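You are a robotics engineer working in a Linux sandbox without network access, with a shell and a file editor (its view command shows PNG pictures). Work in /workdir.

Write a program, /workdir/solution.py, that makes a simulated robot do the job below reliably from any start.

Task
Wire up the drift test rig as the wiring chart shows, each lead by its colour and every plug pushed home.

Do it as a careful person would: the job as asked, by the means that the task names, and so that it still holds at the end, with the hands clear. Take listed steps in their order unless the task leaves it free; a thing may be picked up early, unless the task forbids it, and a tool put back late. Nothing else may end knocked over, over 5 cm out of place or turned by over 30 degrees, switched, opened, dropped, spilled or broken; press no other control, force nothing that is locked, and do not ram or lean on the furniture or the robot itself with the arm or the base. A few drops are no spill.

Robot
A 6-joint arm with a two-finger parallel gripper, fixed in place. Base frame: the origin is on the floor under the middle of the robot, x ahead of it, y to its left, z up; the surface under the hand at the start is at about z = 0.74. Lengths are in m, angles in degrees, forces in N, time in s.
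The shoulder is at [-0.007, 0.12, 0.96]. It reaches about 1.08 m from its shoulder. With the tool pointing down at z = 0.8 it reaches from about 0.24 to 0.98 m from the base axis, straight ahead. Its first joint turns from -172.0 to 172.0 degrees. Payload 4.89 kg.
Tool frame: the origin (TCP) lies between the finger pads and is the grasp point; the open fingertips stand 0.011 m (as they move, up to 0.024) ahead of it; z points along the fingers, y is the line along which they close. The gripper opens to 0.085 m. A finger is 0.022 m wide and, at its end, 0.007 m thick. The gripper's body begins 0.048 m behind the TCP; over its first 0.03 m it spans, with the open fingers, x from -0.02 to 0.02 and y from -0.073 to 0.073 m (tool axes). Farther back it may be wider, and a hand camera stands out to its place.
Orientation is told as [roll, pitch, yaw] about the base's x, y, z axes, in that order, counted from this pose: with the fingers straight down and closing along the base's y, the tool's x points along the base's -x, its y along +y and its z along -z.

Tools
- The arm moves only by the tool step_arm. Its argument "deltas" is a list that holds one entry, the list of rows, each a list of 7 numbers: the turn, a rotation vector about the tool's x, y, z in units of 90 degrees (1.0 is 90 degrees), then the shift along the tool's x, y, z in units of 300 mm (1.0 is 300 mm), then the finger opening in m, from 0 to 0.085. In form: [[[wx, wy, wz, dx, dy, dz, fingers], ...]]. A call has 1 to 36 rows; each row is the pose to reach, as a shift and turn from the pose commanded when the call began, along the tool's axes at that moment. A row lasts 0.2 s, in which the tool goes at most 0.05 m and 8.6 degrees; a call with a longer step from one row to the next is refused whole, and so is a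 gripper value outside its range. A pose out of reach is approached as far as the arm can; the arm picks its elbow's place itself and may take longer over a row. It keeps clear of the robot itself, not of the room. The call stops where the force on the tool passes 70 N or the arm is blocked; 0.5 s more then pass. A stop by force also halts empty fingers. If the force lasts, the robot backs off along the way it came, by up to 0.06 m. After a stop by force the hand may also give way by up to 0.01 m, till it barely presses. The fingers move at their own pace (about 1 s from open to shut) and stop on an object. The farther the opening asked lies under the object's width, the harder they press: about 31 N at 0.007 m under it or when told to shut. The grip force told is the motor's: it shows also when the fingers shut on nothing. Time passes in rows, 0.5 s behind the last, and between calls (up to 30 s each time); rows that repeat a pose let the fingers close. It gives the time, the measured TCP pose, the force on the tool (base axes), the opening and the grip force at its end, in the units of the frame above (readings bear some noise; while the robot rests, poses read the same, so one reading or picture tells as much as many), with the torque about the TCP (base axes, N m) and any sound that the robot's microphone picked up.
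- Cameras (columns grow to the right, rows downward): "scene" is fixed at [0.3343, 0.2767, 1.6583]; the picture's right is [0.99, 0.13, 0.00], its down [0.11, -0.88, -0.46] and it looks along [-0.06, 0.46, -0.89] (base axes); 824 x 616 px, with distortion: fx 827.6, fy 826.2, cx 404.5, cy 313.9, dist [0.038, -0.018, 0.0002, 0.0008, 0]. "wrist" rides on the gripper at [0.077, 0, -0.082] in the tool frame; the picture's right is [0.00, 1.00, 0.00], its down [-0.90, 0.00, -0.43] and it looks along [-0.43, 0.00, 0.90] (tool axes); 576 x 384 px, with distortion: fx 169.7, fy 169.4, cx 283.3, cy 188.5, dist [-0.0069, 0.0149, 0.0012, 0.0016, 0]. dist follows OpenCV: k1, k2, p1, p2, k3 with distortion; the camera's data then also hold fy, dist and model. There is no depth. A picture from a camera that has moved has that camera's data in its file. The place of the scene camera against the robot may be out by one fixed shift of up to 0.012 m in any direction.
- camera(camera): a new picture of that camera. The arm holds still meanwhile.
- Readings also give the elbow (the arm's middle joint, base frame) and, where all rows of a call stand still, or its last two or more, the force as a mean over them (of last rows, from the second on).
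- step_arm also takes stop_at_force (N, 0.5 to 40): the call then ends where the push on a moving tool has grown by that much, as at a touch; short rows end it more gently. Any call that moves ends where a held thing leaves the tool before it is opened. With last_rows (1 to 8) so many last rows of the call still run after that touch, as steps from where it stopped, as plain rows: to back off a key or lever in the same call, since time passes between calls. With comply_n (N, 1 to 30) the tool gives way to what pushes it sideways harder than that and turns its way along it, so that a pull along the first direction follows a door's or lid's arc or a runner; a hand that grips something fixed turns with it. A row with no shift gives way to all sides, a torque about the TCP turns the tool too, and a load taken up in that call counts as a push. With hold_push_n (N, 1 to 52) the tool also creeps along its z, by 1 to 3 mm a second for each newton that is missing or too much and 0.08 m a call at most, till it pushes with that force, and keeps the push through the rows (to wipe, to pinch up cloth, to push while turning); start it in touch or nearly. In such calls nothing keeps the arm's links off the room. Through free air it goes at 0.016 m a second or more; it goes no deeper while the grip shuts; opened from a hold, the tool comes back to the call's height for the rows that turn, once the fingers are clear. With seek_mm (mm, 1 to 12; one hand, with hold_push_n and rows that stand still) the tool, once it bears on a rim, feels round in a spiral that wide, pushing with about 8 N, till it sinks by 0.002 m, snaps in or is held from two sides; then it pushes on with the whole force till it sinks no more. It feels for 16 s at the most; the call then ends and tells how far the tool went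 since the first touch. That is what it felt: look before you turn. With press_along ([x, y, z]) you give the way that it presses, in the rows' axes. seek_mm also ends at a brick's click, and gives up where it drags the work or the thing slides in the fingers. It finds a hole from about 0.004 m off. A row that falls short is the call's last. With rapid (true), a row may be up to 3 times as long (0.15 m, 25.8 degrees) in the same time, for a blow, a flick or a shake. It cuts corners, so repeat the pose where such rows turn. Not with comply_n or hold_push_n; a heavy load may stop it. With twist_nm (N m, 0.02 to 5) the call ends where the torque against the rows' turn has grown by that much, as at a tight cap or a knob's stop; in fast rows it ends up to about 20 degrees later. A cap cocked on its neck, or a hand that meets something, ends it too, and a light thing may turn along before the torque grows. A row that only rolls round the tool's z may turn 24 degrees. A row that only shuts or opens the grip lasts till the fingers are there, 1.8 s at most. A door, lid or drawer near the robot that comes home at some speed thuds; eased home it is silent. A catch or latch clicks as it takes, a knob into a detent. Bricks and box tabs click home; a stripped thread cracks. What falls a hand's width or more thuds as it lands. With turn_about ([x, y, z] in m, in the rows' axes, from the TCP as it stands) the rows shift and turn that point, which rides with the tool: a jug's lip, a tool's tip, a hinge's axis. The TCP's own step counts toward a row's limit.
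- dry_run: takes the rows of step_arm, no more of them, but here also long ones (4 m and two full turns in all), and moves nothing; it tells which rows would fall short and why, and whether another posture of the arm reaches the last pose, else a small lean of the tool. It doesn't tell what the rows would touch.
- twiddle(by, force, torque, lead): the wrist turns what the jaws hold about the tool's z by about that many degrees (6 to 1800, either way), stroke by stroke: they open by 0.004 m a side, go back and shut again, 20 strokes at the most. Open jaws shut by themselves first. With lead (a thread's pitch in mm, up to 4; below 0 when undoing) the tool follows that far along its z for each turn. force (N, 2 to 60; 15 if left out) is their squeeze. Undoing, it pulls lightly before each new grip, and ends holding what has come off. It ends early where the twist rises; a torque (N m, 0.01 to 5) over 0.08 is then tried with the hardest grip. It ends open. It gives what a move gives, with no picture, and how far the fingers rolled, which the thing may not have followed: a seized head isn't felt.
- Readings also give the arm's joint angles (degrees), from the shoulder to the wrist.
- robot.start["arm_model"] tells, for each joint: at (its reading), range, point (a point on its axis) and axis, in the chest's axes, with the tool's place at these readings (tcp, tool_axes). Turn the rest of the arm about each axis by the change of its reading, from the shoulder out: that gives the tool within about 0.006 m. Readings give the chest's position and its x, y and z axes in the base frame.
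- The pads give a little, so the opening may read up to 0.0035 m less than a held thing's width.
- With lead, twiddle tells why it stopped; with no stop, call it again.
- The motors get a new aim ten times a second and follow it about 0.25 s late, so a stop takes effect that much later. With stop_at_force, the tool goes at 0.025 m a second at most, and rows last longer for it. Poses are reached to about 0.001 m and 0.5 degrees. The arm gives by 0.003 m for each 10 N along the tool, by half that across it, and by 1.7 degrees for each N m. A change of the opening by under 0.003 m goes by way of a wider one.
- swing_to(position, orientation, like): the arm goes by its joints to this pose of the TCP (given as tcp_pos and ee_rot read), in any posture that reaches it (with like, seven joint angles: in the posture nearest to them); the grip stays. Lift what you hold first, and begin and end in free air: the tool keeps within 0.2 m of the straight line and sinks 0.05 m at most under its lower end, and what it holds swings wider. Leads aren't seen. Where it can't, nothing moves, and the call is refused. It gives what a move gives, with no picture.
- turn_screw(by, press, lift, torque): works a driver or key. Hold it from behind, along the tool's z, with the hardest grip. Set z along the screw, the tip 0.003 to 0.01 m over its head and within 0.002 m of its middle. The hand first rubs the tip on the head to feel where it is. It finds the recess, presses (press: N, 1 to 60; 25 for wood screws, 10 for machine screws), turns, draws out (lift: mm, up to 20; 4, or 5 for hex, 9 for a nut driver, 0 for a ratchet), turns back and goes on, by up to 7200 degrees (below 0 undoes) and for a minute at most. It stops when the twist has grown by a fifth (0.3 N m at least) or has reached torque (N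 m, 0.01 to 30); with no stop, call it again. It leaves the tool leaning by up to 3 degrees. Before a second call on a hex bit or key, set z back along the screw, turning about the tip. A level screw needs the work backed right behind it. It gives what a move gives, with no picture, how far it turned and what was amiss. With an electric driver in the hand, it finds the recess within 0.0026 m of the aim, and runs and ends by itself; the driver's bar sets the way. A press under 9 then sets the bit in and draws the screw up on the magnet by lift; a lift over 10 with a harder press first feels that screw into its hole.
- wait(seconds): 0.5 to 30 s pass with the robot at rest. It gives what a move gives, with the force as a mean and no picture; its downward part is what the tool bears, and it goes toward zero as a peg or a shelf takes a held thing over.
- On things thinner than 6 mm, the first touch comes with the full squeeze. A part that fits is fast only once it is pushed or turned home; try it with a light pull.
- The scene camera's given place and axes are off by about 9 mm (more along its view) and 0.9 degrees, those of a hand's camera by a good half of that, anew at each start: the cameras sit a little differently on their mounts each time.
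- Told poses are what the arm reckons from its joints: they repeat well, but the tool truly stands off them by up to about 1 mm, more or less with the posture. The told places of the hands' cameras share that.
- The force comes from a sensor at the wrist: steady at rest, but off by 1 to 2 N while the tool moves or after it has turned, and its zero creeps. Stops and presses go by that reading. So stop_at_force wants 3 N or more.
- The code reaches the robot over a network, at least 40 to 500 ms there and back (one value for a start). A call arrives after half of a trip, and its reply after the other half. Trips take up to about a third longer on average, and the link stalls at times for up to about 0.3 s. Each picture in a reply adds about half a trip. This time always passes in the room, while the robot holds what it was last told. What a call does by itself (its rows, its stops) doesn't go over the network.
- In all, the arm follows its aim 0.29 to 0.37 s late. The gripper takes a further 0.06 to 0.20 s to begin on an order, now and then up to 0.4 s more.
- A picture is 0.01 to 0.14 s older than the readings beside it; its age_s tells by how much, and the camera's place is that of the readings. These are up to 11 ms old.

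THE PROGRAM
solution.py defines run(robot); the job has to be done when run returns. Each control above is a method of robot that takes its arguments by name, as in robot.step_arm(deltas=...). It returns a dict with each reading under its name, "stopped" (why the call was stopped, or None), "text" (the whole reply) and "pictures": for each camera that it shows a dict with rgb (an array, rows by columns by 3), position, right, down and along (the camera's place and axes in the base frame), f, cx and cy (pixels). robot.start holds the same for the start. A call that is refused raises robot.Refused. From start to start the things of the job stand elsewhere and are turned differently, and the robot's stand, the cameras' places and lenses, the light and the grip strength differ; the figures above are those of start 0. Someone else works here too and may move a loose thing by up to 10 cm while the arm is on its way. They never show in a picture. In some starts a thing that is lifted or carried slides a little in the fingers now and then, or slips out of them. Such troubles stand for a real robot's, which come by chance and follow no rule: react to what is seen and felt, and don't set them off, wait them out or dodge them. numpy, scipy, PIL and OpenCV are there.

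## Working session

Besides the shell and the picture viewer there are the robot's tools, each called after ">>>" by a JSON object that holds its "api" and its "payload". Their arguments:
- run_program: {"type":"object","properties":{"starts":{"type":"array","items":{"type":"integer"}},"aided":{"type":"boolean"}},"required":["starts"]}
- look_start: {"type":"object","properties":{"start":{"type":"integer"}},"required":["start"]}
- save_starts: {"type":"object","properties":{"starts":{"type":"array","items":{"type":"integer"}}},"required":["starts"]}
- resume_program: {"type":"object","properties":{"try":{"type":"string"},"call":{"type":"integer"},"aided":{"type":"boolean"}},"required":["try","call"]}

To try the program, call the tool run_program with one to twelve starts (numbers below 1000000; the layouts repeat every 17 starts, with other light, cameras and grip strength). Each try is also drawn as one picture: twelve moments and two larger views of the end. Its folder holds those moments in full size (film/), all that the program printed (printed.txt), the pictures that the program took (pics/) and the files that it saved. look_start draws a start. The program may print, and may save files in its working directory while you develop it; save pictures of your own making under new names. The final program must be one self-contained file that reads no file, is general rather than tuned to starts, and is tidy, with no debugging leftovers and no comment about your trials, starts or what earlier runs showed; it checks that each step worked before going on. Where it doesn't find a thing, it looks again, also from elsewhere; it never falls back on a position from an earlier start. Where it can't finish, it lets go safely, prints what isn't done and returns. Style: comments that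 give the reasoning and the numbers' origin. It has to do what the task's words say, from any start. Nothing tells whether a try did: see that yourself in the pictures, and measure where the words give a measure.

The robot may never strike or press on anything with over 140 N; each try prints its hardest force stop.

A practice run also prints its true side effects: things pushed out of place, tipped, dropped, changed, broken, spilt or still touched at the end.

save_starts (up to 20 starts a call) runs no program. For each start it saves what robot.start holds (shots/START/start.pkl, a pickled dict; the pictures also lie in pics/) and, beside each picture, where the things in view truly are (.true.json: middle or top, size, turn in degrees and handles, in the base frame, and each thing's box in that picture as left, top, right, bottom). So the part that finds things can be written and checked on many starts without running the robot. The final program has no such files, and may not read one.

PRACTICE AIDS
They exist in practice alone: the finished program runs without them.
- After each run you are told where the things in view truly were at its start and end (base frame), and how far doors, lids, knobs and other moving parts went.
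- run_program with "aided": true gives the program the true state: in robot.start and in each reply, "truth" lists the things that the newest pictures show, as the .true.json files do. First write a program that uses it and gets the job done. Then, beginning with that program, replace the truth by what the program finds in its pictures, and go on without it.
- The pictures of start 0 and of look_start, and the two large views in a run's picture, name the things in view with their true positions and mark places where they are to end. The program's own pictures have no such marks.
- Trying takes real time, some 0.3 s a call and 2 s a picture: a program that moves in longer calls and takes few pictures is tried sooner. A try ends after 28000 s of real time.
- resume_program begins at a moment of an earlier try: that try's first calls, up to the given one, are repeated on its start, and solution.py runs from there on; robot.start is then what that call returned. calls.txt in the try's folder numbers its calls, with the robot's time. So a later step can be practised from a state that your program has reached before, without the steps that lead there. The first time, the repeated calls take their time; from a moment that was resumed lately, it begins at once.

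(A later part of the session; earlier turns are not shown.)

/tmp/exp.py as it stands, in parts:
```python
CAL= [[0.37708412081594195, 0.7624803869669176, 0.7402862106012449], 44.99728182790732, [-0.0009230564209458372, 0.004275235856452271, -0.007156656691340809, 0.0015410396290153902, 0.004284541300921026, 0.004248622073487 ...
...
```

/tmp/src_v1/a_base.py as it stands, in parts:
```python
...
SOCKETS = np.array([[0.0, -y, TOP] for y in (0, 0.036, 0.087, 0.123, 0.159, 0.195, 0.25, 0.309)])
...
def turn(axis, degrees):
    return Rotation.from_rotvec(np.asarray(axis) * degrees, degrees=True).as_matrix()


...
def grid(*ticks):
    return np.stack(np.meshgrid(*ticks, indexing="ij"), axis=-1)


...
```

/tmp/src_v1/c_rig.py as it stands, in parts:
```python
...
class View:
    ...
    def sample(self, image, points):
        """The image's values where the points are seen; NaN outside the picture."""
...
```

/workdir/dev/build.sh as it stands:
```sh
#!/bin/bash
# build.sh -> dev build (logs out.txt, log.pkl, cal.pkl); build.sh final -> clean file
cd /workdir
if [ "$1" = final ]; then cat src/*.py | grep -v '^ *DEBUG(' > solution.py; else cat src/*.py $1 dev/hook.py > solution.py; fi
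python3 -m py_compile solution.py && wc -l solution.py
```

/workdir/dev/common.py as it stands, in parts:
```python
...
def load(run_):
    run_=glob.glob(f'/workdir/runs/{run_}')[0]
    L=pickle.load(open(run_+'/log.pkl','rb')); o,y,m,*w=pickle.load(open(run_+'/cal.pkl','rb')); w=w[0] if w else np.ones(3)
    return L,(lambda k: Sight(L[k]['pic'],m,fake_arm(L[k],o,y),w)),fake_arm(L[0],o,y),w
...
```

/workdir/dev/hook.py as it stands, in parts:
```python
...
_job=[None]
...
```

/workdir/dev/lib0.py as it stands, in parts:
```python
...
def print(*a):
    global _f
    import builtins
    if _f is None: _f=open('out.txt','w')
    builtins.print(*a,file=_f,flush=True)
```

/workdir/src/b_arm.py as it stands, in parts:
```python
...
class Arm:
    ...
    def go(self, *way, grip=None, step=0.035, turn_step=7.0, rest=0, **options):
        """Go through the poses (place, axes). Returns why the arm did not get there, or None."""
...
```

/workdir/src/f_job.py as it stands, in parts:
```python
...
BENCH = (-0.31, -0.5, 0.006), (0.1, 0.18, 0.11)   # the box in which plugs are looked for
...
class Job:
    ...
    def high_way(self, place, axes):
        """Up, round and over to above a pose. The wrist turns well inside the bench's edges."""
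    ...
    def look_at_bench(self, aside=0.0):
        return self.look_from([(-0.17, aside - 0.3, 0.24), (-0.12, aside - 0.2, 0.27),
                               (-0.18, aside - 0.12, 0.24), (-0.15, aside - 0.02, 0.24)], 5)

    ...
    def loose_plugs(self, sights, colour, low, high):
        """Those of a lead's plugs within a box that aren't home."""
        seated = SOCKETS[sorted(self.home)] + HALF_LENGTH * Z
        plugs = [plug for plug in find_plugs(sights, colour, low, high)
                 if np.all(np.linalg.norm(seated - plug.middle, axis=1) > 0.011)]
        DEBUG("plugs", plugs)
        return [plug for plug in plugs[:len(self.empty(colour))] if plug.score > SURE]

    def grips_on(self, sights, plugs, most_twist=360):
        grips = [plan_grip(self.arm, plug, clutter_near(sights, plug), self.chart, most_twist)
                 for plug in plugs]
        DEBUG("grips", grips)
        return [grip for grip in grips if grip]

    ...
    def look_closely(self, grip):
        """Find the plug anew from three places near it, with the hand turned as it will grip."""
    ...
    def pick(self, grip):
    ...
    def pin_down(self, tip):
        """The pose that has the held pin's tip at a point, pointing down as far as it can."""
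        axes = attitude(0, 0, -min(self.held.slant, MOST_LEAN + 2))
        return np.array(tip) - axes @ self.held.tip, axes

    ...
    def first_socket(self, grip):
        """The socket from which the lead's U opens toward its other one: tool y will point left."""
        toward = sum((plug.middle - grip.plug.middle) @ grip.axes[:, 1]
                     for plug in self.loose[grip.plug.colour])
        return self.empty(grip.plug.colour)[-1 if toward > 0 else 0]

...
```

View /workdir/runs/011_start17/film.png

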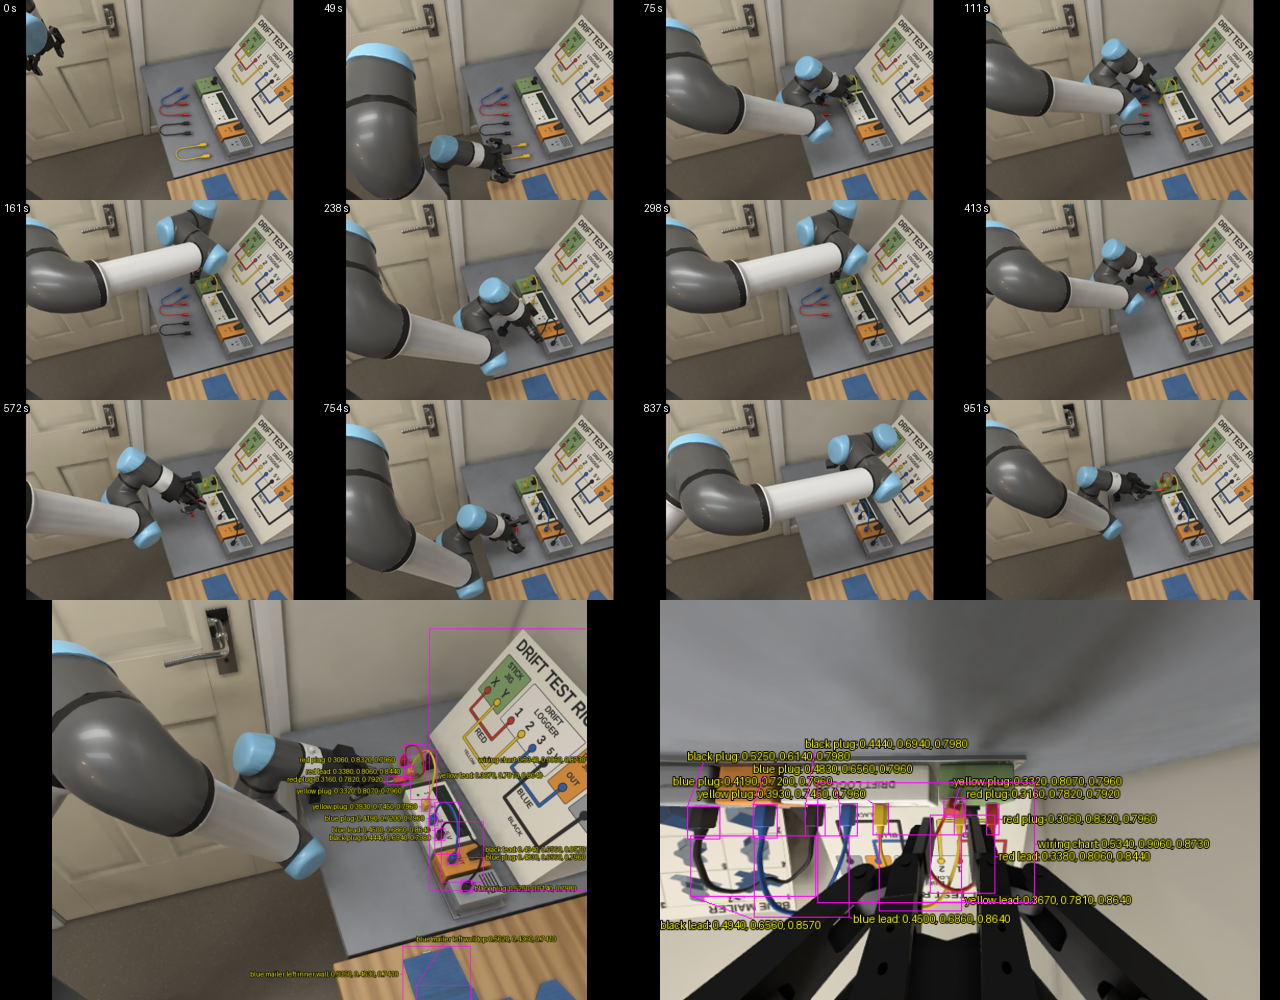

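```bash
cd /workdir && f=runs/011_start17/out.txt; awk '/#170 /{p=1} /#212 /{p=0} p' $f | grep -v "is_caught" | cut -c1-175 | sed 's/step<//; s/<plug_in<work//' | head -50; echo ......; awk '/#444 /{p=1} /#490 /{p=0} p' $f | cut -c1-200 | sed 's/step<//; s/<plug_in<work//'
```

```text
   . #170 t=323.1 pick [0.2972, 0.6617, 0.7656] [0.1, 50.2, -150.4] F [0.6, 0.0, -0.3] w 0.024 0.1 q7 -152.2  
   . #171 t=324.7 fingers<pick [0.2972, 0.6617, 0.7655] [-0.6, 50.2, -151.0] F [0.7, 0.3, -0.8] w 0.012 27.7 q7 -152.0  
  > held Held(colour='red', tip=array([0.0115, 0.    , 0.0461]), slant=np.float64(39.79943928317729)) true-belief [0.5 0.4 1.2] tilt 90
   . #172 t=332.4 move<carry [0.2425, 0.741, 0.9498] [-0.2, -39.6, 45.2] F [-2.2, 3.2, 0.5] w 0.012 27.5 q7 20.7  
   . #173 t=334.2 move<carry [0.2451, 0.7713, 0.8618] [-0.2, -39.6, 45.2] F [-2.3, 3.4, 1.5] w 0.012 27.6 q7 21.2  
   . #174 t=336.6 move<carry [0.2918, 0.8171, 0.8415] [0.2, -40.1, 44.9] F [-2.6, 2.8, 1.1] w 0.012 27.8 q7 19.2  
   . #175 pic 43 wrist sight<check_colour
  > colour {'red': np.float64(0.7688754615322015), 'yellow': np.float64(0.0), 'blue': np.float64(0.0), 'black': np.float64(0.04092524628321327)} 
   . #176 t=338.2 move<insert [0.2917, 0.8173, 0.8416] [0.4, -39.6, 44.3] F [-2.5, 3.1, 1.4] w 0.012 27.5 q7 19.9  
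   . #177 t=340.2 insert [0.292, 0.8176, 0.8309] [-0.5, -40.0, 45.3] F [-0.3, 0.4, -0.2] w 0.012 27.6 q7 19.1  
  > hover [ 0.0006 -0.0005  0.0026] [ 0.0703  0.495  -0.2   ] true-belief [-1.4 -0.3  0.3] tilt 1
   . #178 t=343.3 press<insert<plug_in [0.2918, 0.8184, 0.8214] [-0.4, -40.2, 45.3] F [0.7, 0.7, 3.2] w 0.012 27.9 q7 19.1  
  > press [ 0.0012  0.0003 -0.0069] [0.9899 0.0009 3.2   ] true-belief [-1.2 -0.3 -0.2] tilt 0
   . #179 t=346.9 press<push_home<seat [0.2914, 0.818, 0.8165] [-0.2, -41.0, 45.0] F [-0.2, -2.7, 19.4] w 0.012 27.7 q7 19.1  
  > press [ 0.0012  0.0004 -0.0115] [-2.049  -1.7696 19.4   ] true-belief [-0.9 -0.3  0.4] tilt 1
  > caught [[-0.0245 -4.1012  0.33  ]; [ 2.3443  3.6084 -0.24  ]; [ 0.1121  1.188  -0.3   ]] 
   . #186 t=358.0 fingers<seat<insert [0.291, 0.8178, 0.8177] [-0.3, -40.0, 45.3] F [-0.4, -0.4, -0.3] w 0.018 0.0 q7 19.1  
   . #187 t=359.1 seat<insert [0.2927, 0.8175, 0.8188] [-0.2, -39.6, 45.2] F [-0.4, -0.6, -0.2] w 0.018 0.0 q7 19.1  
   . #188 t=360.7 fingers<seat<insert [0.2926, 0.8176, 0.8188] [-0.1, -39.6, 45.2] F [-1.2, 0.4, -0.3] w 0.012 28.0 q7 19.1  
   . #189 t=363.9 press<push_home<seat [0.2917, 0.8174, 0.8176] [0.1, -40.6, 44.9] F [-0.3, -3.7, 18.6] w 0.012 28.2 q7 19.2  
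  > press [ 0.0007 -0.0001 -0.0105] [-2.8262 -2.4067 18.6   ] true-belief [-0.5  0.2 -0.6] tilt 1
  > caught [[-1.1071 -3.3456  0.45  ]; [1.0789 3.2607 0.95  ]; [0.5086 0.5944 2.41  ]] 
   . #196 t=374.9 fingers<seat<insert [0.2922, 0.8176, 0.8178] [0.0, -39.7, 45.1] F [0.5, -0.3, -1.0] w 0.018 0.2 q7 19.1  
   . #197 t=376.0 seat<insert [0.2914, 0.817, 0.8189] [0.0, -39.7, 44.6] F [0.2, -0.9, -1.1] w 0.018 0.2 q7 19.7  
   . #198 t=377.6 fingers<seat<insert [0.2919, 0.8176, 0.8189] [0.0, -39.7, 44.6] F [0.0, -0.5, 0.3] w 0.012 27.9 q7 19.6  
   . #199 t=380.8 press<push_home<seat [0.2918, 0.8175, 0.8177] [0.3, -40.9, 44.3] F [-0.3, -2.3, 19.6] w 0.012 27.2 q7 19.7  
  > press [ 0.0011 -0.0001 -0.0103] [-1.8372 -1.4159 19.6   ] true-belief [-0.8  0.3 -0.8] tilt 1
  > caught [[ 0.6048 -4.0936  0.83  ]; [ 2.6831  4.3441 -0.2   ]; [ 0.1614  1.3931 -0.04  ]] 
   . #206 t=391.9 fingers<seat<insert [0.2921, 0.8181, 0.8186] [0.1, -39.8, 44.6] F [-0.8, 0.2, -0.4] w 0.018 0.1 q7 19.6  
   . #207 t=393.1 seat<insert [0.2917, 0.8164, 0.8195] [0.0, -39.8, 45.1] F [-0.9, -0.7, -0.1] w 0.018 0.1 q7 19.1  
   . #208 t=395.0 fingers<seat<insert [0.2914, 0.8174, 0.8195] [0.1, -39.8, 45.1] F [-0.8, -0.3, 0.1] w 0.012 28.0 q7 19.2  
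   . #209 t=397.1 move<insert [0.2919, 0.8171, 0.8363] [0.1, -39.8, 45.1] F [-1.0, -0.5, -0.2] w 0.012 12.6 q7 19.1  
   . #210 t=398.4 move<insert [0.2911, 0.8173, 0.8428] [-0.4, -35.7, 44.9] F [-0.7, -0.7, -0.8] w 0.012 28.1 q7 20.2  
   . #211 t=400.4 insert [0.2917, 0.8175, 0.8343] [0.2, -36.0, 45.0] F [0.1, -0.8, 3.3] w 0.012 27.5 q7 19.8  
  > hover [-0.      0.0001  0.0044] [-0.4944 -0.6368  3.3   ] true-belief [-2.2  0.8 -5.5] tilt 23
......
   . #444 t=847.5 move<pick [0.3133, 0.7751, 0.8332] [3.4, -21.8, 33.2] F [1.8, -1.1, -1.1] w 0.0243 0.0 q7 29.6  
   ! #445 t=850.0 pick [0.3181, 0.7807, 0.8134] [3.4, -21.8, 33.2] F [-0.9, -1.0, -0.4] w 0.0243 0.0 q7 29.4 stopped in row 7: the force on the tool changed by as much as was aske 
trying again: the fingers met something beside the red plug
   . #446 t=851.2 fingers<let_go<free_hand<work [0.3184, 0.781, 0.8137] [3.4, -21.8, 33.3] F [-3.1, -1.5, -0.1] w 0.0243 0.0 q7 29.4  
   . #447 t=853.2 let_go<free_hand<work [0.3018, 0.7662, 0.8694] [3.4, -21.9, 33.2] F [-0.2, 0.6, 0.0] w 0.0243 0.0 q7 30.1  
   . #448 t=855.1 move<travel<look_from<look_at_bench [0.2637, 0.7615, 0.891] [0.0, 5.0, 44.8] F [0.2, -1.5, 0.4] w 0.0849 0.1 q7 19.8  
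   . #449 pic 87 wrist sight<look_from<look_at_bench<next_grip<work
   . #450 t=857.1 move<travel<look_from<look_at_bench [0.3129, 0.6685, 0.8913] [0.1, 5.0, 44.8] F [0.1, -1.2, 0.3] w 0.0849 0.1 q7 13.2  
   . #451 pic 88 wrist sight<look_from<look_at_bench<next_grip<work
   . #452 t=859.0 move<travel<look_from<look_at_bench [0.4114, 0.6555, 0.9213] [0.1, 5.1, 44.8] F [-0.3, -0.8, -0.6] w 0.0849 0.0 q7 6.3  
   . #453 pic 89 wrist sight<look_from<look_at_bench<next_grip<work
   . #454 t=861.2 move<travel<look_from<look_at_bench [0.4472, 0.5483, 0.892] [-0.3, 5.1, 45.3] F [-0.1, -1.4, 0.1] w 0.0849 0.1 q7 -1.9  
   . #455 pic 90 wrist sight<look_from<look_at_bench<next_grip<work
  > plugs [red 0.75 [-20.3 -45.2  54.5] d[-0.94  0.24 -0.25] f[-0.16 -0.94 -0.31]; red 0.41 [46.5 82.9  8.1] d[ 0.07  0.2  -0.98] f[-0.15  0.97  0.19]; red 0.00 [51.5 91.9  2.6] d[ 0.11  0.27 -0.96] f
  > grips [cost 13.9 slant 55 op 0.018 att [ 0. 31. 15.]] 
  > ranked [('red', 13.9)] 
   . #456 t=866.5 move<travel<look_closely<work [0.2936, 0.7479, 0.8861] [31.3, 13.0, 53.2] F [-1.4, -1.6, 1.2] w 0.0849 0.0 q7 0.1  
   . #457 pic 91 wrist sight<look_closely<work
   . #458 t=868.6 move<travel<look_closely<work [0.3683, 0.6703, 0.8853] [32.0, 12.9, 53.3] F [-2.1, -1.7, 0.8] w 0.0849 0.0 q7 -9.2  
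   . #459 pic 92 wrist sight<look_closely<work
   . #460 t=870.4 move<travel<look_closely<work [0.3321, 0.7093, 0.8844] [31.7, 13.2, 53.3] F [-1.2, -2.8, 1.3] w 0.0849 0.1 q7 -4.7  
   . #461 pic 93 wrist sight<look_closely<work
  > plugs [red 0.80 [-19.5 -44.3  53.4] d[-0.97  0.19 -0.14] f[-0.22 -0.47  0.86]] 
  > grips [cost 22.9 slant 105 op 0.024 att [ -6.  -1. -23.]] 
   . #462 t=874.5 fingers<pick [0.3322, 0.7093, 0.8844] [31.8, 13.1, 53.3] F [-1.3, -2.7, 1.2] w 0.0237 0.0 q7 -4.7  
   . #463 t=877.0 move<pick [0.3108, 0.7775, 0.8335] [-1.0, -23.4, 39.4] F [-0.6, -0.6, 0.1] w 0.0237 0.1 q7 24.7  
   . #464 t=879.4 pick [0.318, 0.7827, 0.8106] [-0.9, -23.4, 39.5] F [-2.6, -0.9, 2.5] w 0.024 0.7 q7 24.3  
   . #465 t=881.0 fingers<pick [0.3181, 0.783, 0.8107] [-0.8, -23.3, 39.0] F [-2.0, 1.4, 1.9] w 0.012 28.1 q7 24.7  
  > held Held(colour='red', tip=array([0.0249, 0.    , 0.0138]), slant=np.float64(105.01418476957514)) true-belief [-1.6  1.   1.4] tilt 79
   . #466 t=883.2 move<put_down [0.3083, 0.7729, 0.8248] [-0.3, -57.8, 45.4] F [-0.1, 2.1, -0.4] w 0.012 27.8 q7 12.8  
   . #467 t=884.8 move<put_down [0.3075, 0.7719, 0.8] [0.4, -59.2, 44.4] F [-7.7, -5.7, 17.9] w 0.012 27.2 q7 13.0  
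trying again: the arm did not arrive: out of reach
   . #468 t=886.2 move<put_down<free_hand<work [0.3116, 0.7751, 0.8168] [0.0, -56.9, 44.8] F [-0.8, 2.2, -0.9] w 0.012 28.0 q7 13.3  
trying again: the arm did not arrive: out of reach
   . #469 t=887.3 move<put_down<free_hand<work [0.3084, 0.7722, 0.8256] [-0.5, -57.8, 45.8] F [-1.0, 2.3, -0.6] w 0.012 28.0 q7 12.6  
   . #470 t=888.9 move<put_down<free_hand<work [0.3066, 0.7723, 0.7995] [0.5, -59.4, 44.3] F [-7.3, -5.7, 17.5] w 0.012 28.0 q7 13.1  
trying again: the arm did not arrive: out of reach
   . #471 t=890.3 move<put_down<free_hand<work [0.3118, 0.7751, 0.8164] [-0.4, -56.9, 45.6] F [-1.7, 2.1, -0.5] w 0.012 27.5 q7 12.8  
trying again: the arm did not arrive: out of reach
   . #472 t=891.5 move<put_down<free_hand<work [0.3077, 0.7728, 0.826] [0.0, -57.9, 44.8] F [-0.7, 1.9, -0.1] w 0.012 27.8 q7 13.2  
   . #473 t=893.1 move<put_down<free_hand<work [0.3069, 0.7724, 0.8001] [0.3, -59.0, 44.5] F [-8.4, -5.0, 18.1] w 0.012 27.5 q7 13.1  
trying again: the arm did not arrive: out of reach
   . #474 t=894.5 move<put_down<free_hand<work [0.3115, 0.7746, 0.8157] [-0.3, -57.1, 45.1] F [-0.7, 2.1, -0.8] w 0.012 27.8 q7 13.2  
trying again: the arm did not arrive: out of reach
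   . #475 t=895.7 move<put_down<free_hand<work [0.3086, 0.7728, 0.826] [0.3, -57.7, 45.0] F [-1.7, 2.2, -1.3] w 0.012 27.9 q7 12.9  
   . #476 t=897.3 move<put_down<free_hand<work [0.3066, 0.7723, 0.7997] [0.4, -59.2, 44.3] F [-6.9, -5.5, 16.4] w 0.012 28.0 q7 13.1  
trying again: the arm did not arrive: out of reach
   . #477 t=898.6 move<put_down<free_hand<work [0.3113, 0.7749, 0.8166] [-0.3, -57.0, 45.3] F [-0.4, 1.8, -0.7] w 0.012 27.1 q7 13.0  
trying again: the arm did not arrive: out of reach
   . #478 t=899.8 move<put_down<free_hand<work [0.3084, 0.773, 0.8259] [-0.8, -58.1, 45.7] F [-0.6, 0.9, -0.3] w 0.012 27.9 q7 12.6  
   . #479 t=901.3 move<put_down<free_hand<work [0.307, 0.7722, 0.7996] [0.8, -59.0, 44.2] F [-7.0, -5.3, 17.6] w 0.012 27.4 q7 13.1  
trying again: the arm did not arrive: out of reach
   . #480 t=902.6 move<put_down<free_hand<work [0.3108, 0.7744, 0.8166] [-0.2, -57.2, 45.1] F [-1.4, 2.0, -0.5] w 0.012 28.2 q7 13.1  
   . #481 t=904.0 move<put_down<free_hand<work [0.3068, 0.7719, 0.7993] [-0.1, -58.6, 45.0] F [-7.5, -5.6, 17.9] w 0.012 27.1 q7 12.9  
   ! #482 t=905.2 put_down<free_hand<work [0.3066, 0.7715, 0.7986] [0.1, -58.2, 44.7] F [-3.1, -3.1, 1.9] w 0.012 27.6 q7 13.2 stopped in row 2: the force on the tool changed by as much as was as
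   . #483 t=907.3 fingers<let_go<put_down<free_hand<work [0.3068, 0.7716, 0.799] [0.1, -58.3, 44.7] F [0.0, 0.0, -0.7] w 0.024 0.1 q7 13.2  
   . #484 t=909.2 let_go<put_down<free_hand [0.273, 0.7377, 0.831] [-0.5, -57.7, 45.2] F [0.6, -0.1, -1.1] w 0.024 0.0 q7 14.3  
   . #485 t=911.0 move<travel<look_from<look_at_sockets [0.2156, 0.8131, 0.8276] [0.1, -30.0, 45.0] F [0.9, -1.8, -0.4] w 0.0852 0.0 q7 25.5  
   . #486 pic 94 wrist sight<look_from<look_at_sockets<next_grip<work
   . #487 t=913.1 move<travel<look_from<look_at_sockets [0.3005, 0.7566, 0.8764] [0.3, -29.9, 45.0] F [-0.2, -1.3, -1.0] w 0.0852 0.0 q7 18.1  
   . #488 pic 95 wrist sight<look_from<look_at_sockets<next_grip<work
   . #489 t=915.4 move<travel<look_from<look_at_sockets [0.3553, 0.6737, 0.8274] [-0.1, -29.9, 45.2] F [0.5, -0.8, 0.0] w 0.0852 0.1 q7 11.1  
```

```bash
cd /workdir && cat dev/mont.py; grep " pic " runs/011_start17/out.txt | sed -n 36,50p | cut -c1-80; cat > /tmp/v.py <<'EOF'
exec(open('/workdir/dev/common.py').read())
L,S,a,w=load('011_start17')
ims=[]
for k in (39,40,41,42,43):
    im=L[k]['pic']['rgb'][...,::-1]
    ims.append(im)
s=S(39)
g=grid(np.arange(0.02,-0.25,-0.0005),np.arange(0.12,-0.15,-0.0005),[0.003])[:,:,0]
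ks=[k for k in (36,37,38,39)]
o=[np.nan_to_num(S(k).sample(S(k).rgb,g)).astype(np.uint8)[...,::-1] for k in (36,39)]
top=np.hstack(o); bot=np.hstack([cv2.resize(ims[3],(540,360)),cv2.resize(ims[4],(540,360))])
cv2.imwrite('/workdir/v/a.png',np.vstack([top,bot]))
print([t for t in L[42]['truth'] if 'red' in t['name']])
EOF
python3 /tmp/v.py
```

```text
import sys,pickle,cv2,numpy as np
def mont(ims,cols,w=None):
    if w: ims=[cv2.resize(i,(w,int(i.shape[0]*w/i.shape[1])),interpolation=cv2.INTER_AREA if w<i.shape[1] else cv2.INTER_CUBIC) for i in ims]
    H=max(i.shape[0] for i in ims);W=max(i.shape[1] for i in ims)
    rows=(len(ims)+cols-1)//cols
    o=np.zeros((rows*H,cols*W,3),np.uint8)
    for k,i in enumerate(ims): o[k//cols*H:k//cols*H+i.shape[0],k%cols*W:k%cols*W+i.shape[1]]=i
    return o
if __name__=='__main__':
    L=pickle.load(open(sys.argv[1]+'/log.pkl','rb'))
    idx=eval(sys.argv[2]) if len(sys.argv)>2 and sys.argv[2] else range(len(L))
    cols=int(sys.argv[3]) if len(sys.argv)>3 else 3
    w=int(sys.argv[4]) if len(sys.argv)>4 else 576
    ims=[]
    for k in idx:
        im=L[k]['pic']['rgb'][...,::-1].copy(); cv2.putText(im,f"{k} {L[k]['tag']}",(5,18),0,0.6,(255,0,255),2); ims.append(im)
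    cv2.imwrite('/workdir/v/a.png',mont(ims,cols,w))
   . #133 pic 35 wrist sight<check_colour<plug_in<work
   . #155 pic 36 wrist sight<look_from<look_at_bench<next_grip<work
   . #157 pic 37 wrist sight<look_from<look_at_bench<next_grip<work
   . #159 pic 38 wrist sight<look_from<look_at_bench<next_grip<work
   . #161 pic 39 wrist sight<look_from<look_at_bench<next_grip<work
   . #163 pic 40 wrist sight<look_closely<work
   . #165 pic 41 wrist sight<look_closely<work
   . #167 pic 42 wrist sight<look_closely<work
   . #175 pic 43 wrist sight<check_colour<plug_in<work
   . #303 pic 44 wrist sight<look_from<look_at_bench<next_grip<work
   . #305 pic 45 wrist sight<look_from<look_at_bench<next_grip<work
   . #307 pic 46 wrist sight<look_from<look_at_bench<next_grip<work
   . #309 pic 47 wrist sight<look_from<look_at_bench<next_grip<work
   . #311 pic 48 wrist sight<look_closely<work
   . #313 pic 49 wrist sight<look_closely<work
[{'name': 'red lead', 'centre': [0.238, 0.657, 0.744], 'corners': [[0.294, 0.66, 0.746], [0.263, 0.703, 0.748], [0.202, 0.658, 0.742], [0.222, 0.627, 0.742]], 'top_z': 0.749}, {'name': 'red plug', 'centre': [0.283, 0.717, 0.747], 'size': [0.012, 0.012, 0.047], 'yaw': -56.0, 'tilt': 86, 'foot_top_z': [0.739, 0.754]}, {'name': 'red plug', 'centre': [0.314, 0.672, 0.746], 'size': [0.012, 0.012, 0.047], 'yaw': -61.0, 'tilt': 90, 'foot_top_z': [0.74, 0.752]}]
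```

View /workdir/v/a.png

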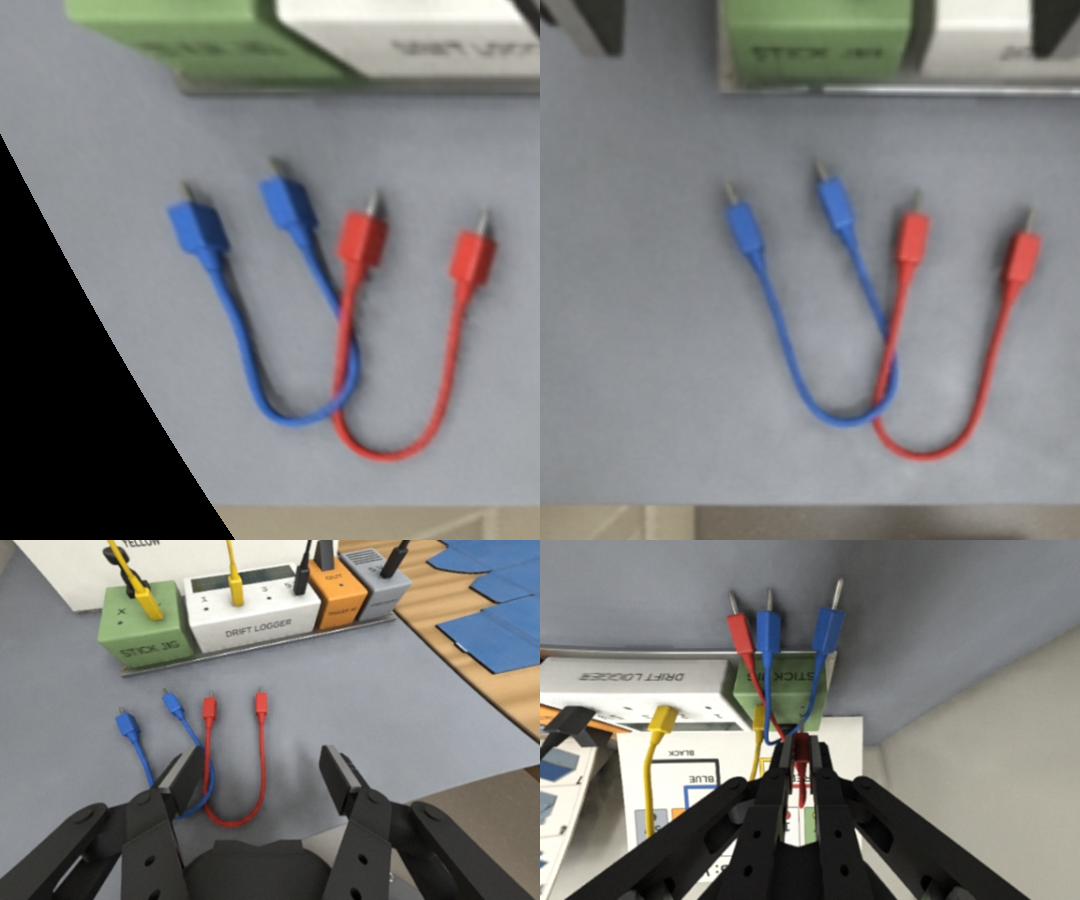

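```bash
cd /workdir && cat dev/cal.sh; echo; sed -n 1,14p dev/e5.py; sed -n '160,163p;170,173p' runs/011_start17/calls.txt | cut -c1-120; cat src/c_rig.py | sed -n 1,75p
```

```text
#!/bin/bash
# cal.sh RUN exp.py -> builds solution with the run's calibration
cd /workdir; python3 -c "
import pickle,numpy as np;c=pickle.load(open('runs/$1/cal.pkl','rb'));print('CAL=',[np.asarray(x).tolist() for x in c])" > /tmp/exp.py; cat $2 >> /tmp/exp.py; dev/build.sh /tmp/exp.py

def resumed(robot,run_):
    import pickle
    job=Job(robot); o,y,m,w=pickle.load(open(f'/workdir/runs/{run_}/cal.pkl','rb')) if 0 else CAL
    job.arm.origin,job.arm.frame=np.array(o),turn(Z,y); job.mount=np.array(m); job.white=np.array(w)
    job.chart=(np.array([0.12,-0.12,0]),0.0); job.wiring=dict(red=[0,2],yellow=[1,3],blue=[4,6],black=[5,7]); _job[0]=job
    return job
def run(robot):
    j=resumed(robot,''); a=j.arm; a.grip=0.0
    j.held=Held('red',np.array([0.0128,0,0.0453]),40.3)
    def wrench():
        a.reading=robot.wait(seconds=0.5); return a.force, np.array(a.reading['wrist_torque'])@a.frame
    a.shift(0.004*Z); a.go(j.pin_down(SOCKETS[2]+(0.004,-0.012,0.003)))
    for _ in range(4): print(wrench())
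    print({k:v for k,v in a.reading.items() if k not in('truth','pictures','text')})
160 298.0 s step_arm
161 298.3 s camera
162 308.9 s step_arm
163 309.2 s camera
170 323.1 s step_arm
171 324.7 s step_arm
172 332.4 s step_arm
173 334.2 s step_arm
# ---------------------------------------------------------------------------------------------
# Pictures

class View:
    """A picture with its camera, in the frame (origin, frame).

    mount is the camera's error on its mount: a shift and a rotation vector in its own axes.
    """

    def __init__(self, picture, mount=np.zeros(6), origin=np.zeros(3), frame=np.eye(3)):
        told = np.column_stack([picture["right"], picture["down"], picture["along"]])
        self.picture = picture
        self.rgb = np.asarray(picture["rgb"], np.float32)
        self.eye = (picture["position"] + told @ mount[:3] - origin) @ frame
        self.axes = frame.T @ told @ Rotation.from_rotvec(mount[3:]).as_matrix()

    def project(self, points):
        """Column and row of points, by OpenCV's lens model; what lies behind lands outside."""
        lens = self.picture
        k1, k2, p1, p2, k3 = (float(k) for k in lens.get("dist", np.zeros(5)))
        seen = (points - self.eye.astype(points.dtype)) @ self.axes.astype(points.dtype)
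        depth = np.maximum(seen[..., 2], 1e-4)
        a, b = seen[..., 0] / depth, seen[..., 1] / depth
        # The polynomial holds only as far as the picture's corners.
        r2 = np.minimum(a * a + b * b, 1.2 * (lens["cx"] ** 2 + lens["cy"] ** 2) / lens["f"] ** 2)
        gain = 1 + r2 * (k1 + r2 * (k2 + r2 * k3)) + np.clip(2 * (p1 * b + p2 * a), -0.1, 0.1)
        return np.stack([lens["f"] * (a * gain + p2 * r2) + lens["cx"],
                         lens.get("fy", lens["f"]) * (b * gain + p1 * r2) + lens["cy"]], axis=-1)

    def sample(self, image, points):
        """The image's values where the points are seen; NaN outside the picture."""
        pixels = self.project(points).reshape(-1, 2).astype(np.float32)
        count = len(pixels)
        # remap takes no map with a side over 32767, so the list is folded into rows.
        folded = np.pad(pixels, ((0, 256 - count % 256), (0, 0))).reshape(-1, 256, 2)
        values = cv2.remap(image, folded, None, cv2.INTER_LINEAR, borderValue=(np.nan,) * 3)
        values = values.reshape(-1, *image.shape[2:])[:count]
        return values.reshape(points.shape[:-1] + image.shape[2:])

    def ray(self, pixel):
        lens = self.picture
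        matrix = np.array([[lens["f"], 0, lens["cx"]], [0, lens.get("fy", lens["f"]), lens["cy"]],
                           [0, 0, 1.0]])
        plain = cv2.undistortPoints(np.array([[pixel]], float), matrix,
                                    np.array(lens.get("dist", np.zeros(5)), float))
        return self.axes @ unit(np.r_[plain[0, 0], 1.0])

    def at_height(self, pixel, z):
        ray = self.ray(pixel)
        return self.eye + ray * (z - self.eye[2]) / min(ray[2], -0.05)


def likeness(rgb, colour):
    """How much white-balanced pixels look like a lead of that colour, from 0 to 1."""
    red, green, blue = np.moveaxis(rgb, -1, 0)
    warmth = (red - blue) / (red + 15)
    # Green's place between blue and red is about 0 for the red lead, 0.5 for the orange jig and
    # for wood, and 0.8 for the yellow lead; shade and grey blur leave it as it is.
    hue = (green - blue) / np.maximum(red - blue, 1)
    if colour == "red":
        return ramp(warmth, 0.1, 0.6) * ramp(hue, 0.38, 0.18)
    if colour == "yellow":
        return ramp(warmth, 0.15, 0.7) * ramp(hue, 0.58, 0.72) * ramp(hue, 1.25, 0.95)
    if colour == "blue":
        return ramp((blue - red) / (blue + 15), 0.17, 0.6)
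    bright = np.maximum(np.maximum(red, green), blue)
    grey = ramp((bright - np.minimum(np.minimum(red, green), blue)) / (bright + 25), 0.42, 0.18)
    return grey * ramp(np.log((bright + 10) / 45), 1.4, 0.0)


def likeness_to_paint(seen, paint):
    """Correlation of rows of seen colours with painted ones; blind to exposure and colour cast."""
    known = np.isfinite(seen)
    mean = np.nansum(seen, -2, keepdims=True) / np.maximum(known.sum(-2, keepdims=True), 1)
    seen, paint = np.where(known, seen - mean, 0.0), paint - paint.mean(0)
```

```bash
cd /workdir && cat > dev/x0.py <<'EOF'

def resumed(robot,home=()):
    job=Job(robot); o,y,m,w=CAL
    job.arm.origin,job.arm.frame=np.array(o),turn(Z,y); job.mount=np.array(m); job.white=np.array(w)
    job.chart=(np.array([0.12,-0.12,0]),0.0); job.wiring='red yellow red yellow blue black blue black'.split(); _job[0]=job
    job.home=set(home)
    return job
def show(j,label,cams=('scene','wrist')):
    T={}
    for c in cams:
        o=j.robot.camera(camera=c)
        for t in o.get('truth') or []:
            if t['name'].split()[0] in('red','blue') and t['name'].split()[1] in('plug','lead'):
                T[tuple(t['centre'])]=t
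    print('@',label,'; '.join(sorted(f"{t['name'][0]}{t['name'][-4]} {((np.array(t['centre'])-j.arm.origin)@j.arm.frame*1000).round().astype(int).tolist()} {t.get('tilt','')}" for t in T.values())))
def take(j,colour,side):
    s=j.look_at_bench(); plugs=j.loose[colour]=j.loose_plugs(s,colour,*BENCH)
    p=max(plugs,key=lambda p:side*p.middle[1]); g=j.look_closely(j.grips_on(s,[p])[0]); j.pick(g); return g
EOF
cat dev/x0.py > /tmp/x.py; cat >> /tmp/x.py <<'EOF'
def run(robot):
    j=resumed(robot,(1,3,5,7)); a=j.arm
    g=take(j,'blue',1); socket=j.first_socket(g); print('@ socket',socket)
    before = j.pin_down(SOCKETS[socket] + (-0.065, 0, 0.034))
    rows=a.rows(j.high_way(*before)+[before],0.035,7)
    for k in range(0,len(rows),6):
        a.go(*rows[k:k+6],step=0.04,turn_step=8); show(j,k)
EOF
dev/cal.sh 011_start17 /tmp/x.py; grep -n "#15[0-4] " runs/011_start17/out.txt | cut -c1-100
```

```text
1350 solution.py
225:   . #150 t=284.4 step<unload<plug_in<work [0.4293, 0.6794, 0.8112] [0.2, -52.4, 45.0] F [-0.7, 
226:   . #151 t=285.7 step<unload<plug_in<work [0.4294, 0.6795, 0.8113] [0.2, -52.2, 45.0] F [-0.7, 
227:   . #152 t=287.3 step<fingers<let_go<plug_in<work [0.4301, 0.6785, 0.8113] [0.2, -52.2, 45.0] F
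228:   . #153 t=289.0 step<let_go<plug_in<work [0.3963, 0.6455, 0.8486] [0.2, -52.2, 45.0] F [0.5, 0
229:   . #154 t=291.8 step<move<travel<look_from<look_at_bench [0.4466, 0.5489, 0.8914] [0.0, 5.3, 4
```

>>> {"api": "resume_program", "payload": {"try": "011_start17", "call": 154, "aided": true}}

```text
start 17: the program ran to its end; ended at 344 s after 39 calls; force stops 0; side effects: rig blue a is still touched; picture: runs/012_start17/film.png
truly, at the start (base frame, m): red lead middle [0.238, 0.657, 0.744]; red plug middle [0.283, 0.717, 0.747], turned -56.0 degrees; red plug middle [0.314, 0.672, 0.746], turned -61.0 degrees; yellow lead middle [0.391, 0.518, 0.743]; yellow plug middle [0.433, 0.581, 0.746], turned -52.0 degrees; yellow plug middle [0.461, 0.545, 0.746], turned -52.0 degrees; blue lead middle [0.218, 0.703, 0.745]; blue plug middle [0.227, 0.779, 0.746], turned -24.0 degrees; blue plug middle [0.267, 0.756, 0.746], turned -24.0 degrees; black lead middle [0.288, 0.577, 0.743]; black plug middle [0.333, 0.634, 0.746], turned -57.0 degrees; black plug middle [0.358, 0.596, 0.746], turned -57.0 degrees; door middle [-0.334, 0.546, 0.999], turned to 0.0 degrees (shut 0.0, open 100.0); door lever middle [-0.13, 0.75, 1.021], turned to -0.0 degrees (shut 0.0, open 40.0)
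truly, at the end (base frame, m): red lead middle [0.222, 0.676, 0.743]; red plug middle [0.278, 0.722, 0.746], turned -69.0 degrees; red plug middle [0.298, 0.679, 0.746], turned -70.0 degrees; yellow lead middle [0.365, 0.779, 0.864]; yellow plug middle [0.393, 0.745, 0.796], turned 135.0 degrees; yellow plug middle [0.332, 0.807, 0.796], turned 135.0 degrees; blue lead middle [0.418, 0.646, 0.882]; blue plug middle [0.437, 0.608, 0.843], turned 134.0 degrees; blue plug middle [0.416, 0.646, 0.793], turned 126.0 degrees; black lead middle [0.487, 0.656, 0.862]; black plug middle [0.525, 0.614, 0.798], turned 135.0 degrees; black plug middle [0.444, 0.694, 0.798], turned 136.0 degrees; blue mailer left inner wall middle [0.535, 0.463, 0.741], turned to -0.0 degrees (shut 90.0, open 0.0); blue mailer left wall top middle [0.562, 0.436, 0.741], turned to -0.0 degrees (shut 90.0, open 0.0); blue mailer left outer wall middle [0.59, 0.409, 0.741], turned to -0.0 degrees (shut 90.0, open 0.0); blue mailer left back ear middle [0.662, 0.458, 0.741], turned to 0.0 degrees (shut 90.0, open 0.0)
truly, parts that move: door turns from 0 (shut) to 100 (open) degrees: 0 at the start, 0 to 0 on the way, 0 at the end; door lever turns from 0 (shut) to 40 (open) degrees: -0 at the start, -0 to -0 on the way, -0 at the end; blue mailer left inner wall turns from 90 (shut) to 0 (open) degrees: -0 at the start, -0 to -0 on the way, -0 at the end; blue mailer left wall top turns from 90 (shut) to 0 (open) degrees: -0 at the start, -0 to -0 on the way, -0 at the end; blue mailer left outer wall turns from 90 (shut) to 0 (open) degrees: -0 at the start, -0 to -0 on the way, -0 at the end; blue mailer left back ear turns from 90 (shut) to 0 (open) degrees: 0 at the start, 0 to 0 on the way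, 0 at the end; blue mailer left front ear turns from 90 (shut) to 0 (open) degrees: -0 at the start, -0 to -0 on the way, -0 at the end
```

```bash
cd /workdir && grep "^@" runs/012_start17/out.txt | cut -c1-220; f=runs/011_start17/out.txt; awk '/home in logger 3/{p=1} /#444 /{p=0} p' $f | grep -v "^   \..*\(travel\|unload\|press\)" | cut -c1-190 | sed 's/step<//; s/<plug_in<work//; s/wrist sight<look_from<//' | tail -42; awk '/#490 /{p=1} p' $f | cut -c1-170 | sed 's/step<//' | head -16
```

```text
@ socket 6
@ 0 bl [-153, -33, 101] ; bp [-93, -6, 163] 90; bp [-98, -42, 16] 49; rl [-159, -60, 47] ; rp [-113, -110, 11] 71; rp [-93, -58, 16] 48
@ 6 bl [-179, -47, 151] ; bp [-174, -72, 51] 17; bp [-176, -71, 51] 16; bp [-96, -61, 187] 75; rl [-170, -51, 3] ; rp [-114, -103, 6] 90; rp [-98, -58, 6] 90
@ 12 bl [-166, -52, 169] ; bp [-105, -107, 183] 58; bp [-172, -71, 72] 15; bp [-172, -71, 73] 16; rl [-170, -51, 3] ; rp [-114, -103, 6] 90; rp [-98, -58, 6] 90
@ 18 bl [-133, -75, 192] ; bp [-109, -144, 183] 41; bp [-146, -85, 98] 13; bp [-149, -83, 98] 12; rl [-170, -51, 3] ; rp [-114, -103, 6] 90; rp [-98, -58, 6] 90
@ 24 bl [-98, -124, 212] ; bp [-103, -184, 185] 23; bp [-110, -127, 121] 12; bp [-112, -122, 120] 10; rl [-170, -51, 3] ; rp [-114, -103, 6] 90; rp [-98, -58, 6] 90
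@ 30 bl [-81, -187, 227] ; bl [-81, -188, 227] ; bp [-86, -185, 137] 11; bp [-88, -181, 137] 9; bp [-93, -232, 189] 6; rl [-170, -51, 3] ; rp [-114, -103, 6] 90; rp [-98, -58, 6] 90
@ 36 bl [-51, -211, 142] ; bl [-52, -211, 142] ; bp [-52, -208, 53] 11; bp [-54, -209, 53] 12; bp [-66, -251, 103] 1; rl [-170, -51, 3] ; rp [-114, -103, 6] 90; rp [-98, -58, 6] 90
  > plugs [red 0.71 [ -58.9 -133.     6.7] d[ 0.86 -0.5   0.12] f[ 0.12 -0.03 -0.99]; red 0.69 [-98.7 -95.2   7.9] d[-0.45 -0.89  0.1 ] f[0.11 0.05 0.99]] 
  > grips [cost 1.2 slant 55 op 0.024 att [150.   0.  42.]; cost 6.5 slant 55 op 0.024 att [63. -0. 41.]] 
  > ranked [('red', 9.2); ('red', 14.5)] 
   . #408 pic 77 wrist sight<look_closely<work
   . #410 pic 78 wrist sight<look_closely<work
   . #412 pic 79 wrist sight<look_closely<work
  > plugs [red 0.71 [ -58.9 -133.1    6.5] d[ 0.87 -0.49  0.08] f[ 0.04 -0.1  -0.99]] 
  > grips [cost 1.8 slant 55 op 0.024 att [151.   0.  40.]] 
   . #413 t=789.2 fingers<pick [0.2958, 0.6803, 0.7907] [-0.2, 42.0, -164.9] F [2.5, -3.8, -1.0] w 0.024 0.0 q7 -132.6  
   . #414 t=790.5 move<pick [0.327, 0.6875, 0.7855] [0.0, 39.6, -164.4] F [2.0, -4.2, -1.8] w 0.024 0.1 q7 -135.2  
   . #415 t=792.9 pick [0.3426, 0.6916, 0.7668] [-0.1, 39.7, -164.4] F [0.6, -0.2, 0.8] w 0.024 0.1 q7 -136.4  
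   . #416 t=794.5 fingers<pick [0.3426, 0.6916, 0.7667] [-0.1, 39.7, -164.4] F [0.6, -0.1, 0.6] w 0.012 28.1 q7 -136.4  
  > held Held(colour='red', tip=array([0.0204, 0.    , 0.0417]), slant=np.float64(55.07406271325016)) true-belief [0.4 0.  1.3] tilt 93
   . #417 t=802.1 move<carry [0.2423, 0.7406, 0.9493] [0.2, -55.1, 44.5] F [-2.0, 3.4, 1.6] w 0.012 27.9 q7 17.3  
   . #418 t=803.8 move<carry [0.2446, 0.7704, 0.8606] [0.1, -54.9, 45.0] F [-1.0, 3.7, 1.4] w 0.012 27.7 q7 17.4  
   . #419 t=806.2 move<carry [0.2902, 0.8152, 0.839] [-0.3, -55.2, 45.3] F [-2.1, 3.0, 1.9] w 0.012 27.5 q7 15.5  
   . #420 pic 80 wrist sight<check_colour
  > colour {'red': np.float64(0.8971687317820639), 'yellow': np.float64(0.0), 'blue': np.float64(0.0), 'black': np.float64(0.0)} 
   . #421 t=807.7 move<insert [0.2909, 0.8165, 0.8389] [-0.3, -55.3, 45.3] F [-1.9, 3.1, 2.1] w 0.012 27.6 q7 15.5  
   . #422 t=809.7 insert [0.2899, 0.8163, 0.8295] [0.0, -54.7, 44.5] F [0.0, 0.4, -0.6] w 0.012 27.5 q7 16.2  
  > hover [-0.0004  0.0002  0.0032] [ 0.2826  0.2831 -0.6   ] true-belief [ 0.1 -0.1 -0.3] tilt 1
  > press [ 0.0003  0.0002 -0.007 ] [ 0.6365 -0.0701  3.    ] true-belief [-0.5 -0.1 -0.1] tilt 1
   ! #424 t=816.4 press<push_home<seat [0.29, 0.8162, 0.8123] [0.2, -55.7, 44.3] F [0.3, -0.5, 15.1] w 0.012 27.8 q7 16.0  {'heard': 'snap'}
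  > press [ 0.0003  0.0001 -0.0136] [-0.1409 -0.5658 15.1   ] true-belief [-0.2  0.   0.5] tilt 2
  > press [ 0.0004  0.0002 -0.0137] [-0.5648 -0.9905 21.    ] true-belief [-0.1 -0.   0.6] tilt 2
the red plug is home in stick jig X
   . #429 t=824.4 fingers<let_go [0.2895, 0.8161, 0.8126] [0.0, -55.0, 44.5] F [0.2, 0.1, -0.5] w 0.024 0.1 q7 16.1  
   . #430 t=826.2 let_go [0.2548, 0.782, 0.8468] [0.0, -55.0, 44.5] F [0.7, 0.3, -0.8] w 0.024 0.1 q7 17.4  
   . #432 pic 81 look_at_sockets<next_grip<work
   . #434 pic 82 look_at_sockets<next_grip<work
   . #436 pic 83 look_at_sockets<next_grip<work
  > seating 0.7444581542455504 [-0.001   0.      0.0012  0.     -0.6   ] 
  > gap 0 0.0014608695652173912 
  > plugs [red 0.63 [-19.9 -44.7  54.5] d[-0.94  0.24 -0.26] f[-0.15 -0.94 -0.32]] 
  > grips [cost 11.0 slant 55 op 0.024 att [-9. 18. 19.]] 
  > ranked [('red', 7.0)] 
   . #438 pic 84 wrist sight<look_closely<work
   . #440 pic 85 wrist sight<look_closely<work
   . #442 pic 86 wrist sight<look_closely<work
  > plugs [red 0.73 [-20.1 -45.   54.8] d[-0.97  0.19 -0.12] f[-0.15 -0.94 -0.31]] 
  > grips [cost 23.1 slant 105 op 0.024 att [-11.   3. -22.]] 
   . #443 t=845.1 fingers<pick [0.3325, 0.7236, 0.8826] [19.4, 17.9, 41.8] F [1.9, -3.5, 0.0] w 0.0243 0.1 q7 10.9  
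   . #490 pic 96 wrist sight<look_from<look_at_sockets<next_grip<work
  > seating 0.7487714170061557 [-0.001   0.      0.0012  0.     -0.6   ] 
  > gap 0 0.001318918918918919 
  > plugs [red 0.68 [-26.3 -44.5  52.4] d[-0.95  0.25 -0.19] f[-0.23 -0.11  0.97]] 
  > grips [cost 10.7 slant 55 op 0.024 att [-13.   9.  24.]] 
  > ranked [('red', 14.7)] 
   . #491 t=920.3 move<travel<look_closely<work [0.2959, 0.7607, 0.8851] [9.7, 23.1, 35.6] F [2.4, -3.9, -0.3] w 0.0852 0.1 q7 21.3  
   . #492 pic 97 wrist sight<look_closely<work
   . #493 t=922.3 move<travel<look_closely<work [0.3666, 0.6858, 0.8761] [10.1, 23.3, 35.7] F [1.8, -2.7, -0.4] w 0.0852 0.0 q7 14.1  
   . #494 pic 98 wrist sight<look_closely<work
   . #495 t=924.1 move<travel<look_closely<work [0.3294, 0.7275, 0.8802] [9.9, 23.3, 35.7] F [2.8, -3.8, 0.3] w 0.0852 0.0 q7 18.0  
   . #496 pic 99 wrist sight<look_closely<work
  > plugs [red 0.67 [-26.5 -44.1  52.2] d[-0.97  0.22 -0.09] f[0.19 0.95 0.23]] 
  > grips [cost 21.2 slant 105 op 0.024 att [-13.  -2. -20.]] 
   . #497 t=928.2 fingers<pick<plug_in<work [0.3294, 0.7275, 0.8802] [10.0, 23.3, 35.7] F [2.4, -4.1, -0.5] w 0.0237 0.0 q7 17.9  
   . #498 t=930.6 move<pick<plug_in<work [0.3064, 0.7757, 0.8334] [-1.5, -20.0, 32.7] F [2.0, -1.6, -0.6] w 0.0237 0.1 q7 32.4  
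```

```bash
cd /workdir && python3 dev/mont.py runs/011_start17 "[79,80,81,83]" 2 576
```

```text
(no output)
```

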